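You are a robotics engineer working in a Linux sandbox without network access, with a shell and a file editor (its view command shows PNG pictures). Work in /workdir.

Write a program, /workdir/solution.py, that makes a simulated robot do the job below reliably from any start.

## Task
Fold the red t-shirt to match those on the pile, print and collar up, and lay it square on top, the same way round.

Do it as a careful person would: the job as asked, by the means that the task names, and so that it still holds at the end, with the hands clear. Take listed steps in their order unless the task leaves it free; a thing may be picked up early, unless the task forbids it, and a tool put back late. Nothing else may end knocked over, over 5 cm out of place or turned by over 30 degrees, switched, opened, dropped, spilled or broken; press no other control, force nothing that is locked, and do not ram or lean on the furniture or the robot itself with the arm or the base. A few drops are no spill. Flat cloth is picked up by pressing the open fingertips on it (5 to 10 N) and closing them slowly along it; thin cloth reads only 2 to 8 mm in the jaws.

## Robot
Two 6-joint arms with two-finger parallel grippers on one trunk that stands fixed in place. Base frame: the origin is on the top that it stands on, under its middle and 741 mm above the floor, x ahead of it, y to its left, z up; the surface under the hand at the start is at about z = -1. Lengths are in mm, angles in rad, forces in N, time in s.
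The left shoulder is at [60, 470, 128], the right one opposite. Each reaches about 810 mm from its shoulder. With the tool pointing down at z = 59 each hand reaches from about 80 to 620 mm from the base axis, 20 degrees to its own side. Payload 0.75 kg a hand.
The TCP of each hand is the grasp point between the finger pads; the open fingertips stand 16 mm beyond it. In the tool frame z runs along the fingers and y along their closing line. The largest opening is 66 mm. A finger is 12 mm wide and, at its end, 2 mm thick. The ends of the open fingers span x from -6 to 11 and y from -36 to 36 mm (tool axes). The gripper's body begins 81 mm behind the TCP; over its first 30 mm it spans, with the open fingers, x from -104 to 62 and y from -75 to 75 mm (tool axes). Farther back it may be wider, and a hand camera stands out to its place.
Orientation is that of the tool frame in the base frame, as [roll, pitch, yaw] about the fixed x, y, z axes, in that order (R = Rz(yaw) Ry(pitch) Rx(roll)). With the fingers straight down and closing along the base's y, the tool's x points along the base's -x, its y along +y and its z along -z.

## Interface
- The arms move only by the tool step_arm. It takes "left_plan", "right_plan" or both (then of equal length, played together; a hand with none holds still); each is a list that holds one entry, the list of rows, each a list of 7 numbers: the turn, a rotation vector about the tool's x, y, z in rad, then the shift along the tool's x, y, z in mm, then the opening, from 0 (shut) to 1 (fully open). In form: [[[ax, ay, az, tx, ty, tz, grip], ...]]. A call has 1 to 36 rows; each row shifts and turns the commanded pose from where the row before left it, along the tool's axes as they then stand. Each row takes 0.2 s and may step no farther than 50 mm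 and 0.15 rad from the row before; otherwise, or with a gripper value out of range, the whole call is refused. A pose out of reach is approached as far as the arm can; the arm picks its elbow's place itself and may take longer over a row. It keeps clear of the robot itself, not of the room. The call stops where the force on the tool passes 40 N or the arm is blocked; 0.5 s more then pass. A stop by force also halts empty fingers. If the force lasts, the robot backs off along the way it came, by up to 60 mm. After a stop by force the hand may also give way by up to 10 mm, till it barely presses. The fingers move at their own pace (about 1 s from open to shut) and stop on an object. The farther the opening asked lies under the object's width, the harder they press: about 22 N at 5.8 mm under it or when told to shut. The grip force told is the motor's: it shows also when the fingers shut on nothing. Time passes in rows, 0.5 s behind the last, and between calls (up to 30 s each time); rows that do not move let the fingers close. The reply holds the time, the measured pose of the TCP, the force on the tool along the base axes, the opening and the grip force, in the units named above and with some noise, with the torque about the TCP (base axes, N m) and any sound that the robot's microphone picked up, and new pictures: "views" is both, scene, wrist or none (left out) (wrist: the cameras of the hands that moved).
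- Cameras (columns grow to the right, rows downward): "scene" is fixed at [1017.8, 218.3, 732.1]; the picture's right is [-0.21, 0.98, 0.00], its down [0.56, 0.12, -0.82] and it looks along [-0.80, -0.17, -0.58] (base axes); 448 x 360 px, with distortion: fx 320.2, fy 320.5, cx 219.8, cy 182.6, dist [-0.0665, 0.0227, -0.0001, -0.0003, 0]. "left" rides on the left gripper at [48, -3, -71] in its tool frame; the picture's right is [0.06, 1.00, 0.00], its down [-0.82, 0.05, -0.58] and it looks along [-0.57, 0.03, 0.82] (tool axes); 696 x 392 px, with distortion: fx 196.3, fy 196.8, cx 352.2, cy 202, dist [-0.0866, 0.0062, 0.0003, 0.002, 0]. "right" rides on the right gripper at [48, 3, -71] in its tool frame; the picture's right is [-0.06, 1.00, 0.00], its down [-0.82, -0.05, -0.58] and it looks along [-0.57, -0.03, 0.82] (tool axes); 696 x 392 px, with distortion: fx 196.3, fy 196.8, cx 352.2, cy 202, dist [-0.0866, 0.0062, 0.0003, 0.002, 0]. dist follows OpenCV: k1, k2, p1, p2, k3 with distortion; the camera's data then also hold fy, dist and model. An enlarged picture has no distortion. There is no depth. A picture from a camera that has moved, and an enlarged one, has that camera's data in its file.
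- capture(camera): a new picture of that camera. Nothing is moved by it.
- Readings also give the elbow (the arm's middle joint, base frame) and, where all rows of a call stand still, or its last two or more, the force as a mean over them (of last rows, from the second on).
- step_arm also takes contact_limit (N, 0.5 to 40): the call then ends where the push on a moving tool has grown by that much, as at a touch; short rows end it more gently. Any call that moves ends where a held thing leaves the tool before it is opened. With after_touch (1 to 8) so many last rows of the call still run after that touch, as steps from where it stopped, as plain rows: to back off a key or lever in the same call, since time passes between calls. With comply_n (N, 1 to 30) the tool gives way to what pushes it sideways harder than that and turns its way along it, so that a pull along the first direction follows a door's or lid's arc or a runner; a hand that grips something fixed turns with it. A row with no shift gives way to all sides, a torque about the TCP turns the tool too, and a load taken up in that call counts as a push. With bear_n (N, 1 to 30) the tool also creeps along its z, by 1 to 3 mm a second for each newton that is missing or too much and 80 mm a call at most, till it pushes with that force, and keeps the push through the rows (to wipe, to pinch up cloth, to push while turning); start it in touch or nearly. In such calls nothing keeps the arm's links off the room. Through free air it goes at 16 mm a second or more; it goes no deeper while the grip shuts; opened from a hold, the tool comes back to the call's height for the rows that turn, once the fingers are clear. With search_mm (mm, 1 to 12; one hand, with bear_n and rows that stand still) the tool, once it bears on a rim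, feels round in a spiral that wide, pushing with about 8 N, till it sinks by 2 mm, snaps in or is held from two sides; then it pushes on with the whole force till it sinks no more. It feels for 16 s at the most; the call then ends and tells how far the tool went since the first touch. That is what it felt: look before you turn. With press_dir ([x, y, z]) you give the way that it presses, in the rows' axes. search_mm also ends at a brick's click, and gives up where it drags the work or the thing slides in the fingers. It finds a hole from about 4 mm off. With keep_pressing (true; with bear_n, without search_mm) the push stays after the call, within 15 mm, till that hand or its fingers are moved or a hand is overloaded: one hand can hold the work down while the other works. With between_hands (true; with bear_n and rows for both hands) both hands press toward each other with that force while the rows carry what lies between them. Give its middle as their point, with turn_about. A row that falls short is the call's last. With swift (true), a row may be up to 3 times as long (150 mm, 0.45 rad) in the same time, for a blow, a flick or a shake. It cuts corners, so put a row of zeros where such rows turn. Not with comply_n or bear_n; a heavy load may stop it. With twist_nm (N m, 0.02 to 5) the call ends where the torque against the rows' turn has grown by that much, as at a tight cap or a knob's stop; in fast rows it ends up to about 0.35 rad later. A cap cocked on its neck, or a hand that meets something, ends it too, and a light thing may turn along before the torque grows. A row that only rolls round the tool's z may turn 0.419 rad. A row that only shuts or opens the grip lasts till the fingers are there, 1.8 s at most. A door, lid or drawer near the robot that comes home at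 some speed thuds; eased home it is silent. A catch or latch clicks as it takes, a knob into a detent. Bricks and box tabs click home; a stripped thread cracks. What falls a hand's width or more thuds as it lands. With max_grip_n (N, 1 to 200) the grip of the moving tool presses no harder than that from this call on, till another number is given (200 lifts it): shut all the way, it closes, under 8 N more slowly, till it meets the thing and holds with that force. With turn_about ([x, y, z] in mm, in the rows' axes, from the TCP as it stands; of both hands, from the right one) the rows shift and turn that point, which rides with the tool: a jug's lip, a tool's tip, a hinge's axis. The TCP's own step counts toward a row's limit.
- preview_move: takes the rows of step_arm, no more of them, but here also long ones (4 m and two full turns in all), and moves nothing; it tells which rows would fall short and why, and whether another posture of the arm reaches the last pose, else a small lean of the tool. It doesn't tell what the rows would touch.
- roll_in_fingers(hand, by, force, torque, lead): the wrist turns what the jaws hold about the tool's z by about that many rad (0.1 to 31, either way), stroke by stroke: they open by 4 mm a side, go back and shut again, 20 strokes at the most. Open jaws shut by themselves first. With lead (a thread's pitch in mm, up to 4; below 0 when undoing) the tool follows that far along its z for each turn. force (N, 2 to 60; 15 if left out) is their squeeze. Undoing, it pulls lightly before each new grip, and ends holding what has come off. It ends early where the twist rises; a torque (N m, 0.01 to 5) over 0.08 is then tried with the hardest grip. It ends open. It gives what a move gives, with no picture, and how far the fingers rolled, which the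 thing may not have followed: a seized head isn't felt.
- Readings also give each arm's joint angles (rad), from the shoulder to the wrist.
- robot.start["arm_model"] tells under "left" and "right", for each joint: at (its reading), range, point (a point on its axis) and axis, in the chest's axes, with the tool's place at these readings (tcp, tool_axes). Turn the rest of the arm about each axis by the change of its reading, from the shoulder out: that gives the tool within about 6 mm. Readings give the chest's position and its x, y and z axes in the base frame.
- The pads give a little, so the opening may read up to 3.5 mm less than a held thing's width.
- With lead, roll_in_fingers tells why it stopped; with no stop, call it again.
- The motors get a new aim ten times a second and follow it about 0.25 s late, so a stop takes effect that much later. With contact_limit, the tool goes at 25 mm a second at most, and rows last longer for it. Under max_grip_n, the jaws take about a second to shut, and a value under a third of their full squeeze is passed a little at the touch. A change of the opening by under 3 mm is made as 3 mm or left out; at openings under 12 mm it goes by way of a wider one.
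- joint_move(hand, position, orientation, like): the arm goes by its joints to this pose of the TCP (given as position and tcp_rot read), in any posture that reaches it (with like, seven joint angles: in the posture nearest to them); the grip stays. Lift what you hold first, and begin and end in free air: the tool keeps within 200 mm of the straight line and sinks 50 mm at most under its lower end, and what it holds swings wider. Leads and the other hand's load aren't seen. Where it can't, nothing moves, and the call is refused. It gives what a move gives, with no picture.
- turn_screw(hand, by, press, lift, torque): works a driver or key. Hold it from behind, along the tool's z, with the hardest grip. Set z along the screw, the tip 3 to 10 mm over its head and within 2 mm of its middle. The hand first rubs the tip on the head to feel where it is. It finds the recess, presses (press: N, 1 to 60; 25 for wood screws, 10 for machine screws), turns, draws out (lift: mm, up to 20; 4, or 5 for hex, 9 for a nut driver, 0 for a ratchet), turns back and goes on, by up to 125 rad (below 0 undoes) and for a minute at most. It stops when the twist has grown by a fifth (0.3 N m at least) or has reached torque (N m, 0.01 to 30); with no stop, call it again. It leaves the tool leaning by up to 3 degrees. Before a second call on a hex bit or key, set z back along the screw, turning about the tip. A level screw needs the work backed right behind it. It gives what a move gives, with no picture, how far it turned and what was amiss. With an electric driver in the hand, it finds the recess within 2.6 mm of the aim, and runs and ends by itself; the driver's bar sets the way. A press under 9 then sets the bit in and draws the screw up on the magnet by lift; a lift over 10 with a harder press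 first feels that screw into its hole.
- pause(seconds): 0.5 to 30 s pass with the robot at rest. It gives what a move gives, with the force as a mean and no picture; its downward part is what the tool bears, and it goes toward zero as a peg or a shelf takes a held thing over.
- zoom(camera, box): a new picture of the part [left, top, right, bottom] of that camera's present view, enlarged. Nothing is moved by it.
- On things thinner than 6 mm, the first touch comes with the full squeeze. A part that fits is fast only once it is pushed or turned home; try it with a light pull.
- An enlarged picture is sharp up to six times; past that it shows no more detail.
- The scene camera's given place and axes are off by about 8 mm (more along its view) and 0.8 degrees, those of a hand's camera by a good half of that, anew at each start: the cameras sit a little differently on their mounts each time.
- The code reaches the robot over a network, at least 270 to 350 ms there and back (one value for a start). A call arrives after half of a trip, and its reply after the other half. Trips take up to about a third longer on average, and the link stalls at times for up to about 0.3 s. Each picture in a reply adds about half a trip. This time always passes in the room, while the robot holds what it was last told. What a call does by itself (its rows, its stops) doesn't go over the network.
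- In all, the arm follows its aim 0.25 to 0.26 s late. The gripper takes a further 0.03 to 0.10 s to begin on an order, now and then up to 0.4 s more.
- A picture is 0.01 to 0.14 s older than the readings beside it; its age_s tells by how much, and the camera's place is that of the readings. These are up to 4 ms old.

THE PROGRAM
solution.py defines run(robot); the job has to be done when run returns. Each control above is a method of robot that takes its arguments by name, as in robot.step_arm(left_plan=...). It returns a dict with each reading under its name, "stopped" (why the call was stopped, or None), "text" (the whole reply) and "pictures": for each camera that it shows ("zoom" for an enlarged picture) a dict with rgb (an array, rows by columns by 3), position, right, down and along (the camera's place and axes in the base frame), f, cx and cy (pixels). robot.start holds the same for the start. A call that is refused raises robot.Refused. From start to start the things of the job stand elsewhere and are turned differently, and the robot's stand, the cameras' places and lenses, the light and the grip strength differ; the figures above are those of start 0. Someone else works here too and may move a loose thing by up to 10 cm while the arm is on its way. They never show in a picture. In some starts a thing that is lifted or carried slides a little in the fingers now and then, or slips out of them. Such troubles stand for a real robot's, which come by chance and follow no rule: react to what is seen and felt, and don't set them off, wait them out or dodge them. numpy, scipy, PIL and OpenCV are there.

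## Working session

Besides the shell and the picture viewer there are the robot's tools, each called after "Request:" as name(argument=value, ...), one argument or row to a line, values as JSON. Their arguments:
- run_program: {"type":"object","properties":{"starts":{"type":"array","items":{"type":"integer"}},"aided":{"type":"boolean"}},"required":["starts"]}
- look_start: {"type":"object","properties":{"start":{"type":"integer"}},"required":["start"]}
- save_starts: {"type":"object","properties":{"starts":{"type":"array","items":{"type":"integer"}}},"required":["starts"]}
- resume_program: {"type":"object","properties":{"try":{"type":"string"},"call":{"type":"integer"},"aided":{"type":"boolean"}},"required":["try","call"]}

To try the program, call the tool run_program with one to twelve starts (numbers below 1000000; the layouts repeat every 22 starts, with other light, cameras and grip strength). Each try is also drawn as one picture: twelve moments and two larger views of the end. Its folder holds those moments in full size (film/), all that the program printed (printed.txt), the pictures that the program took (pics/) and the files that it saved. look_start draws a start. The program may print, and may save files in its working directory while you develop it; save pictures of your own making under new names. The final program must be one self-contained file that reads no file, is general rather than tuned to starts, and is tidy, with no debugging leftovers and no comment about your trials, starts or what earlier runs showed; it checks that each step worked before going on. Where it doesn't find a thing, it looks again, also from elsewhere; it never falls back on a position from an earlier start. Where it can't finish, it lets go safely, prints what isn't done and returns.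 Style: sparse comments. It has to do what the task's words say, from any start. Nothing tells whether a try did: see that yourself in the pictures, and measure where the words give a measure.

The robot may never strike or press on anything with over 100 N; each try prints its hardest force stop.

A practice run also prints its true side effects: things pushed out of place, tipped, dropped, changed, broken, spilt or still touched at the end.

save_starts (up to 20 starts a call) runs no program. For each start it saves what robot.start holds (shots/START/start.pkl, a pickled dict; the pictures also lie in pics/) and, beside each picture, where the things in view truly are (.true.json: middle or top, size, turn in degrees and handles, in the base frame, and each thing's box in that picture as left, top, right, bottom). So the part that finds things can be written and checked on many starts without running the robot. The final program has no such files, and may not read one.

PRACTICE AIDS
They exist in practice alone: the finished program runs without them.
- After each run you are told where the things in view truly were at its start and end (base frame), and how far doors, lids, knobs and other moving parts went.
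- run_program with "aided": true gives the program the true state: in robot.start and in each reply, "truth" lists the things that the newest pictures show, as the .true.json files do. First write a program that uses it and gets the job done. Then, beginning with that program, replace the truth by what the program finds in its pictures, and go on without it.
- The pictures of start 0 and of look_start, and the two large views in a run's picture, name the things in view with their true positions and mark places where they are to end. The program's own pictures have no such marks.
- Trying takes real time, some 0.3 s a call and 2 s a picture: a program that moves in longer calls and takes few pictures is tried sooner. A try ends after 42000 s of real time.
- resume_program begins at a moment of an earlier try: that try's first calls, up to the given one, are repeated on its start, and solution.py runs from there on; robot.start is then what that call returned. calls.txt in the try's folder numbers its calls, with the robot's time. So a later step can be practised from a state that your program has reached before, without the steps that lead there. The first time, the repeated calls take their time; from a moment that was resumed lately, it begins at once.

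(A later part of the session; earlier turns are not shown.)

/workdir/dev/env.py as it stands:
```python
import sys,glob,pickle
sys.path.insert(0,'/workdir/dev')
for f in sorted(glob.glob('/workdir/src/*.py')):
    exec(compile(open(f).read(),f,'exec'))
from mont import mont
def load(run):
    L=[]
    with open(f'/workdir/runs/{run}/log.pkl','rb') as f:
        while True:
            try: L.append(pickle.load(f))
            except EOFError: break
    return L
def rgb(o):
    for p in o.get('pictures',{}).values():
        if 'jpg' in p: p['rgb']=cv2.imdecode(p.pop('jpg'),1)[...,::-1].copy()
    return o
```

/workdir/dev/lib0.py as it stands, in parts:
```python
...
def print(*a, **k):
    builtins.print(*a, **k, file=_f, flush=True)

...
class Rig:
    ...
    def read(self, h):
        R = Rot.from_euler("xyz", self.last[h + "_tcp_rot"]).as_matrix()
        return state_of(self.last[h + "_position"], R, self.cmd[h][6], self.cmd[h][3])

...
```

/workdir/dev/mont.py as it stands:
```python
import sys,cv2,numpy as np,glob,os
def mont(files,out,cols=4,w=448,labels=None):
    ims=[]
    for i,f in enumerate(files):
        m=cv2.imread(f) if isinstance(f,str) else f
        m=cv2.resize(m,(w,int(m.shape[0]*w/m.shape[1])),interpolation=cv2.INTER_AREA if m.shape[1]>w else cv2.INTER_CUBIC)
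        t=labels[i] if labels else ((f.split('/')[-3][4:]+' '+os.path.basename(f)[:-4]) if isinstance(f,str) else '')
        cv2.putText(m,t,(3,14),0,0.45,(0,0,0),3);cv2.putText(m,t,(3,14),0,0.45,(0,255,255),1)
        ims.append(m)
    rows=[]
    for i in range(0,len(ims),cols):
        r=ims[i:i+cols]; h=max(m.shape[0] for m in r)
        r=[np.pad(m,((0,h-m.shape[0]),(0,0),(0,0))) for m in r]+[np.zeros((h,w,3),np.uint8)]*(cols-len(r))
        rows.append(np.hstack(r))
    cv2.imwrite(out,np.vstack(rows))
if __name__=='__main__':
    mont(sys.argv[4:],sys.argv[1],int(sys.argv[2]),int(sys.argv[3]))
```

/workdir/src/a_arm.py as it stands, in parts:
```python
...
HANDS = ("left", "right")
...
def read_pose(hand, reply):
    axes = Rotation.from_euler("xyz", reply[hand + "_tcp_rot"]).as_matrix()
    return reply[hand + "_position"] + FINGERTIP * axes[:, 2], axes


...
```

View /workdir/pics/a.png

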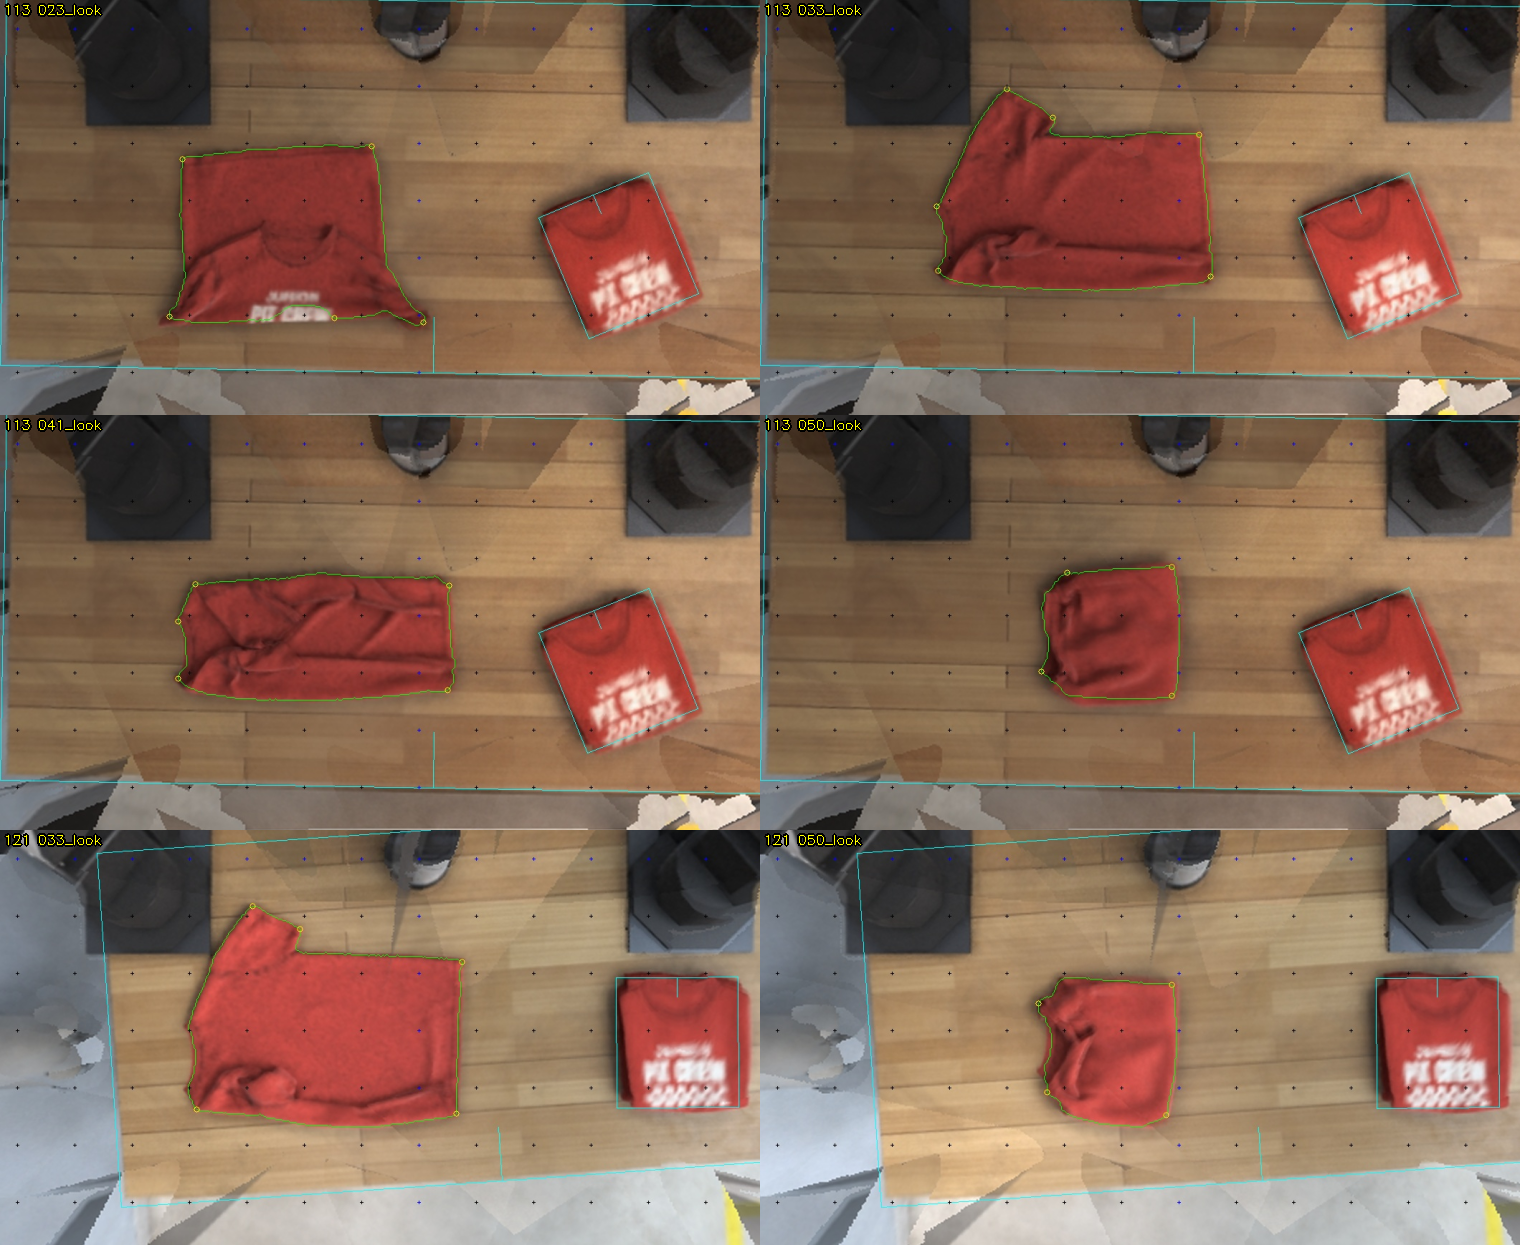

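```bash
cd /workdir && grep -E "^\[(28|29|30|31|32|33)\]" runs/009_start116/verbose.txt | cut -c1-330; grep -E "^\[(42|43|44|45|46|47)\]" runs/009_start128/verbose.txt | cut -c1-330;  python3 - <<'E'
exec(open('dev/env.py').read())
for r in ['009_start116','009_start128','009_start113','009_start121']:
    L=[l for l in load(r) if l[1] in('start','step_arm')]
    P={h:(np.array(L[0][3][h+'_position']),read_pose(h,L[0][3])[1]) for h in HANDS}
    print(r)
    for n,what,kw,o in L[1:]:
        import re
        m=re.search(r'row (\d+)',o['text']); k=int(m[1]) if m else 99
        out=[]
        for h in HANDS:
            p,R=P[h]
            for row in kw.get(h+'_plan',[[]])[0][:k]:
                p=p+R@row[3:6]; R=R@Rotation.from_rotvec(row[:3]).as_matrix()
            P[h]=p,R
            out+= [(o[h+'_position']-p).round().astype(int), Rotation.from_matrix(R.T@read_pose(h,o)[1]).as_rotvec().round(3)]
            if o['stopped'] and h+'_plan' in kw:
                P[h]=(np.array(o[h+'_position']),read_pose(h,o)[1]) if 'measured one' in o['stopped'] else (np.r_[p[:2],o[h+'_position'][2]],R)
        if m or abs(o['left_position'][2]-306)<25 and abs(o['left_position'][0]-210)<50 : print(n,k,*out)
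E
```

```text
[28] carry<handle t=120.5 real=1399 rows=23 | l [488  31  24] e[-12 -14   0] F[-4 -1  0] w3.1 | r [ 528 -305   24] e[-13  24   0] F[-7  6  1] w4.3
[29] carry<handle t=124.0 real=1518 rows=9 | l [415  31  12] e[-14 -15  -9] F[  3 -16   0] w3.1 | r [ 375 -305   12] e[ 0 15  6] F[1 8 2] w4.3
[30] let_go<handle t=131.6 real=1777 rows=5 left hand out of reach, approached as far as the arm can: row 1 (row 1: the arm can't take that pose from this | l [396  31 132] e[  -6  -28 -125] F[ 1 -2  4] w29.5 | r [ 356 -305  132] e[  22    1 -117] F[0 1 2] w30.2
[31] tour<look t=135.0 real=1845 rows=13 | l [420 280 280] e[27 31 -1] F[-8  3 -5] w63.6 | r [ 420 -280  280] e[-2 -1 -4] F[-6 -3 -4] w66.0
[32] tour<look t=137.3 real=1848 rows=5 | l [210 280 290] e[32 29  5] F[ 3 -2  4] w63.6 | r [ 210 -280  290] e[ 0  0 -4] F[3 3 3] w66.0
[33] tour<look t=141.9 real=1853 rows=17 | l [300 200 410] e[29 33  0] F[-3  3 -5] w63.6 | r [ 300 -200  410] e[-2 -1 -9] F[-1 -1 -4] w66.0
[42] pinch<handle t=174.1 real=1788 rows=27 | l [202  -9 120] e[ 1  1 -2] F[-2  4 -1] w43.9 | r [ 196 -368  120] e[-2 -1  1] F[3 2 1] w41.8
[43] pinch<handle t=176.6 real=1790 rows=4 right hand out of reach, approached as far as the arm can: row 4 (row 4: the arm would meet the robot's body;  | l [202  -9  10] e[ 2 -2  4] F[ 0 -1  2] w43.9 | r [ 196 -368   10] e[-1 -1 15] F[0 1 3] w41.8
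[44] tour<look t=179.9 real=1798 rows=12 | l [420 280 280] e[-4  3 -7] F[-6  4 -5] w64.6 | r [ 420 -280  280] e[-3  1 -6] F[-6 -3 -4] w63.6
[45] tour<look t=182.2 real=1801 rows=5 | l [210 280 290] e[ 1 -2 -4] F[ 3 -3  3] w64.6 | r [ 210 -280  290] e[ 2  0 -3] F[2 2 2] w63.6
[46] tour<look t=187.2 real=1806 rows=17 | l [300 200 410] e[-4  3 -8] F[-2  3 -5] w64.6 | r [ 300 -200  410] e[-3 -2 -5] F[-2 -2 -4] w63.6
[47] pinch<handle t=195.4 real=1815 rows=27 | l [201  -9 120] e[ 0  4 -7] F[-3  9 -2] w42.7 | r [ 196 -369  120] e[-1 -1  0] F[1 3 1] w42.7
009_start116
1 99 [ 0 -1  0] [ 0.002 -0.012 -0.001] [2 1 0] [-0.002  0.007 -0.   ]
2 99 [-3  4 -1] [-0.011  0.005 -0.007] [-2 -2 -2] [0.004 0.005 0.003]
7 99 [-1  2 -4] [-0.002 -0.009 -0.004] [ 0 -1 -3] [ 0.004 -0.002  0.006]
10 99 [ 1 -3 -2] [-0.007 -0.007  0.   ] [4 3 2] [ 0.004 -0.    -0.001]
13 23 [ 3  0 13] [-0.004 -0.01   0.007] [ 1  1 12] [-0.006 -0.008 -0.003]
22 99 [ 3 -4 -3] [-0.007 -0.009 -0.004] [ 2  3 -2] [ 0.    -0.012 -0.008]
30 1 [-25 -28  -6] [-0.014 -0.041  0.058] [3 3 4] [-0.017  0.01   0.005]
32 99 [22 17 -5] [ 0.014 -0.007  0.066] [-1  0 -2] [-0.002 -0.015 -0.008]
41 99 [24 17 -6] [ 0.013 -0.005  0.066] [-1  2 -2] [-0.002 -0.017 -0.005]
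009_start128
1 99 [4 1 1] [ 0.001 -0.009  0.002] [3 1 0] [ 0.001 -0.003 -0.002]
2 99 [-3  2 -2] [-0.011  0.01  -0.005] [-1 -1 -1] [0.004 0.003 0.005]
7 99 [-1  0 -3] [-0.002 -0.014 -0.003] [ 0  0 -3] [ 0.004 -0.005  0.004]
10 99 [ 2 -2  0] [-0.007 -0.009  0.002] [4 2 0] [ 0.004 -0.006 -0.002]
13 22 [4 0 9] [-0.004 -0.013  0.009] [ 2  0 11] [-0.    -0.009  0.006]
15 99 [ 2 -2 -2] [0.014 0.001 0.006] [ 0 -2 -1] [ 0.001 -0.009  0.002]
16 99 [ 2 -2 -2] [0.014 0.001 0.006] [3 0 3] [-0.004 -0.004  0.007]
17 99 [ 2 -2 -2] [0.014 0.001 0.006] [ -3  -3 -15] [ 0.015 -0.024  0.003]
18 99 [ 2 -2 -2] [0.014 0.001 0.006] [ 2 -2  0] [-0.004 -0.012  0.013]
19 99 [ 2 -2 -2] [0.014 0.001 0.006] [  1  -1 -19] [ 0.02  -0.032  0.005]
21 99 [ 4 -3  1] [ 0.004 -0.007  0.012] [ 1  3 -1] [ 0.007 -0.005 -0.002]
30 99 [ 4 -3  0] [ 0.005 -0.01   0.012] [ 2  2 -2] [ 0.006 -0.009 -0.001]
40 99 [ 4 -2  0] [ 0.007 -0.012  0.012] [ 2  2 -2] [ 0.006 -0.011 -0.001]
43 4 [ 4 -3  5] [-0.012 -0.004  0.013] [ 2  0 13] [-0.001 -0.013  0.008]
45 99 [ 5 -4  1] [ 0.007 -0.015  0.009] [ 2  2 10] [ 0.01  -0.008  0.001]
48 4 [ 4 -4  5] [-0.017 -0.006  0.009] [ 2 -1 30] [-0.003 -0.014  0.007]
50 99 [ 4 -4  0] [ 0.008 -0.013  0.008] [ 1  3 27] [ 0.012 -0.01   0.003]
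009_start113
1 99 [4 0 0] [-0.002 -0.009  0.002] [2 2 2] [-0.004 -0.005 -0.004]
2 99 [-3  2 -2] [-0.013  0.006 -0.007] [-2 -2 -1] [0.002 0.009 0.001]
7 99 [ 0  1 -4] [-0.008 -0.012 -0.008] [-1  1 -2] [ 0.002 -0.003  0.007]
10 99 [ 2 -3 -1] [-0.011 -0.009  0.002] [3 4 1] [-0.001 -0.004 -0.002]
13 22 [ 4 -1 11] [-0.004 -0.018  0.013] [2 2 8] [-0.01  -0.006 -0.002]
22 99 [ 2 -4  2] [ 0.    -0.013  0.015] [3 4 0] [-0.002 -0.007 -0.001]
32 99 [ 2 -2  0] [-0.002 -0.012  0.009] [2 1 2] [-0.002 -0.008 -0.   ]
40 99 [ 3 -1  0] [-0.002 -0.012  0.014] [3 5 1] [-0.002 -0.008 -0.001]
49 99 [ 1 -4  2] [ 0.002 -0.014  0.011] [1 3 1] [-0.002 -0.009 -0.001]
60 99 [ 2 -3  2] [ 0.    -0.012  0.014] [2 4 0] [ 0.002 -0.007  0.001]
009_start121
1 99 [3 1 0] [ 0.008 -0.007 -0.004] [ 1 -1 -1] [-0.012 -0.004  0.002]
2 99 [-2  4 -1] [ 0.004  0.004 -0.007] [-3 -5 -1] [-0.009  0.005  0.007]
7 99 [-1  1 -3] [ 0.001  0.003 -0.006] [-1 -2 -4] [0.002 0.005 0.006]
10 99 [ 1 -3  2] [ 0.013 -0.004  0.   ] [3 4 1] [-0.007 -0.002 -0.004]
13 23 [ 2 -1 10] [ 0.009 -0.006 -0.004] [ 2  2 13] [-0.012 -0.006 -0.001]
22 99 [ 1 -2 -1] [ 0.017 -0.014 -0.   ] [3 2 1] [-0.008 -0.003  0.001]
32 99 [ 1 -1 -4] [ 0.019 -0.015  0.001] [2 4 0] [-0.008 -0.002 -0.001]
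40 99 [-1  0 -2] [ 0.021 -0.017  0.002] [2 3 2] [-0.013 -0.003  0.003]
49 99 [ 2 -3  0] [ 0.017 -0.017 -0.003] [ 3  1 -1] [-0.006 -0.003  0.003]
54 17 [  8 -14 -37] [0.015 0.052 0.   ] [ 5 12  2] [-0.033  0.038  0.012]
57 99 [2 0 3] [ 0.024 -0.004  0.006] [3 2 0] [-0.001 -0.008 -0.001]
65 99 [2 2 2] [ 0.02  -0.004  0.003] [ 2  6 -1] [-0.004 -0.006 -0.001]
```

```bash
cd /workdir && ls runs/009_start{116,14,114,119,128,61}/m*jpg | sed 's/runs.009_start//' | tr '\n' ' '; python3 - <<'E'
exec(open('dev/env.py').read())
ims=[];labs=[]
for s,ns in [(113,'024_hover 033_look'),(121,'024_hover 033_look'),(116,'024_hover 033_look'),(14,'024_hover 033_look'),(119,'024_hover 033_look')]:
    for n in ns.split():
        f=f'runs/009_start{s}/m{n}.jpg'
        im=cv2.imread(f)
        if im is None: continue
        ims.append(im[130:620,200:740] if s!=119 else im[130:620,500:1040]); labs.append(f'{s} {n}')
mont(ims,'pics/a.png',4,430,labs)
E
```

```text
114/m011_look.jpg 114/m015_hover.jpg 114/m022_look.jpg 114/m023_hover.jpg 114/m031_look.jpg 114/m032_hover.jpg 114/m041_look.jpg 114/m042_hover.jpg 114/m049_look.jpg 114/m050_hover.jpg 114/m057_look.jpg 114/m058_hover.jpg 114/m066_look.jpg 116/m011_look.jpg 116/m015_hover.jpg 116/m023_look.jpg 116/m024_hover.jpg 116/m033_look.jpg 116/m034_hover.jpg 116/m042_look.jpg 119/m011_look.jpg 119/m015_hover.jpg 119/m023_look.jpg 119/m024_hover.jpg 119/m033_look.jpg 119/m034_hover.jpg 119/m043_look.jpg 119/m044_hover.jpg 119/m051_look.jpg 119/m052_hover.jpg 119/m060_look.jpg 128/m011_look.jpg 128/m015_hover.jpg 128/m022_look.jpg 128/m023_hover.jpg 128/m031_look.jpg 128/m032_hover.jpg 128/m041_look.jpg 128/m042_hover.jpg 128/m046_look.jpg 128/m047_hover.jpg 128/m051_look.jpg 14/m011_look.jpg 14/m015_hover.jpg 14/m023_look.jpg 14/m025_hover.jpg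 14/m034_look.jpg 14/m035_hover.jpg 14/m041_look.jpg 14/m042_hover.jpg 14/m048_look.jpg 61/m011_look.jpg 61/m015_hover.jpg 61/m023_look.jpg 61/m024_hover.jpg 61/m032_look.jpg [ WARN:0@0.503] global loadsave.cpp:275 findDecoder imread_('runs/009_start14/m024_hover.jpg'): can't open/read file: check file path/integrity
[ WARN:0@0.503] global loadsave.cpp:275 findDecoder imread_('runs/009_start14/m033_look.jpg'): can't open/read file: check file path/integrity
```

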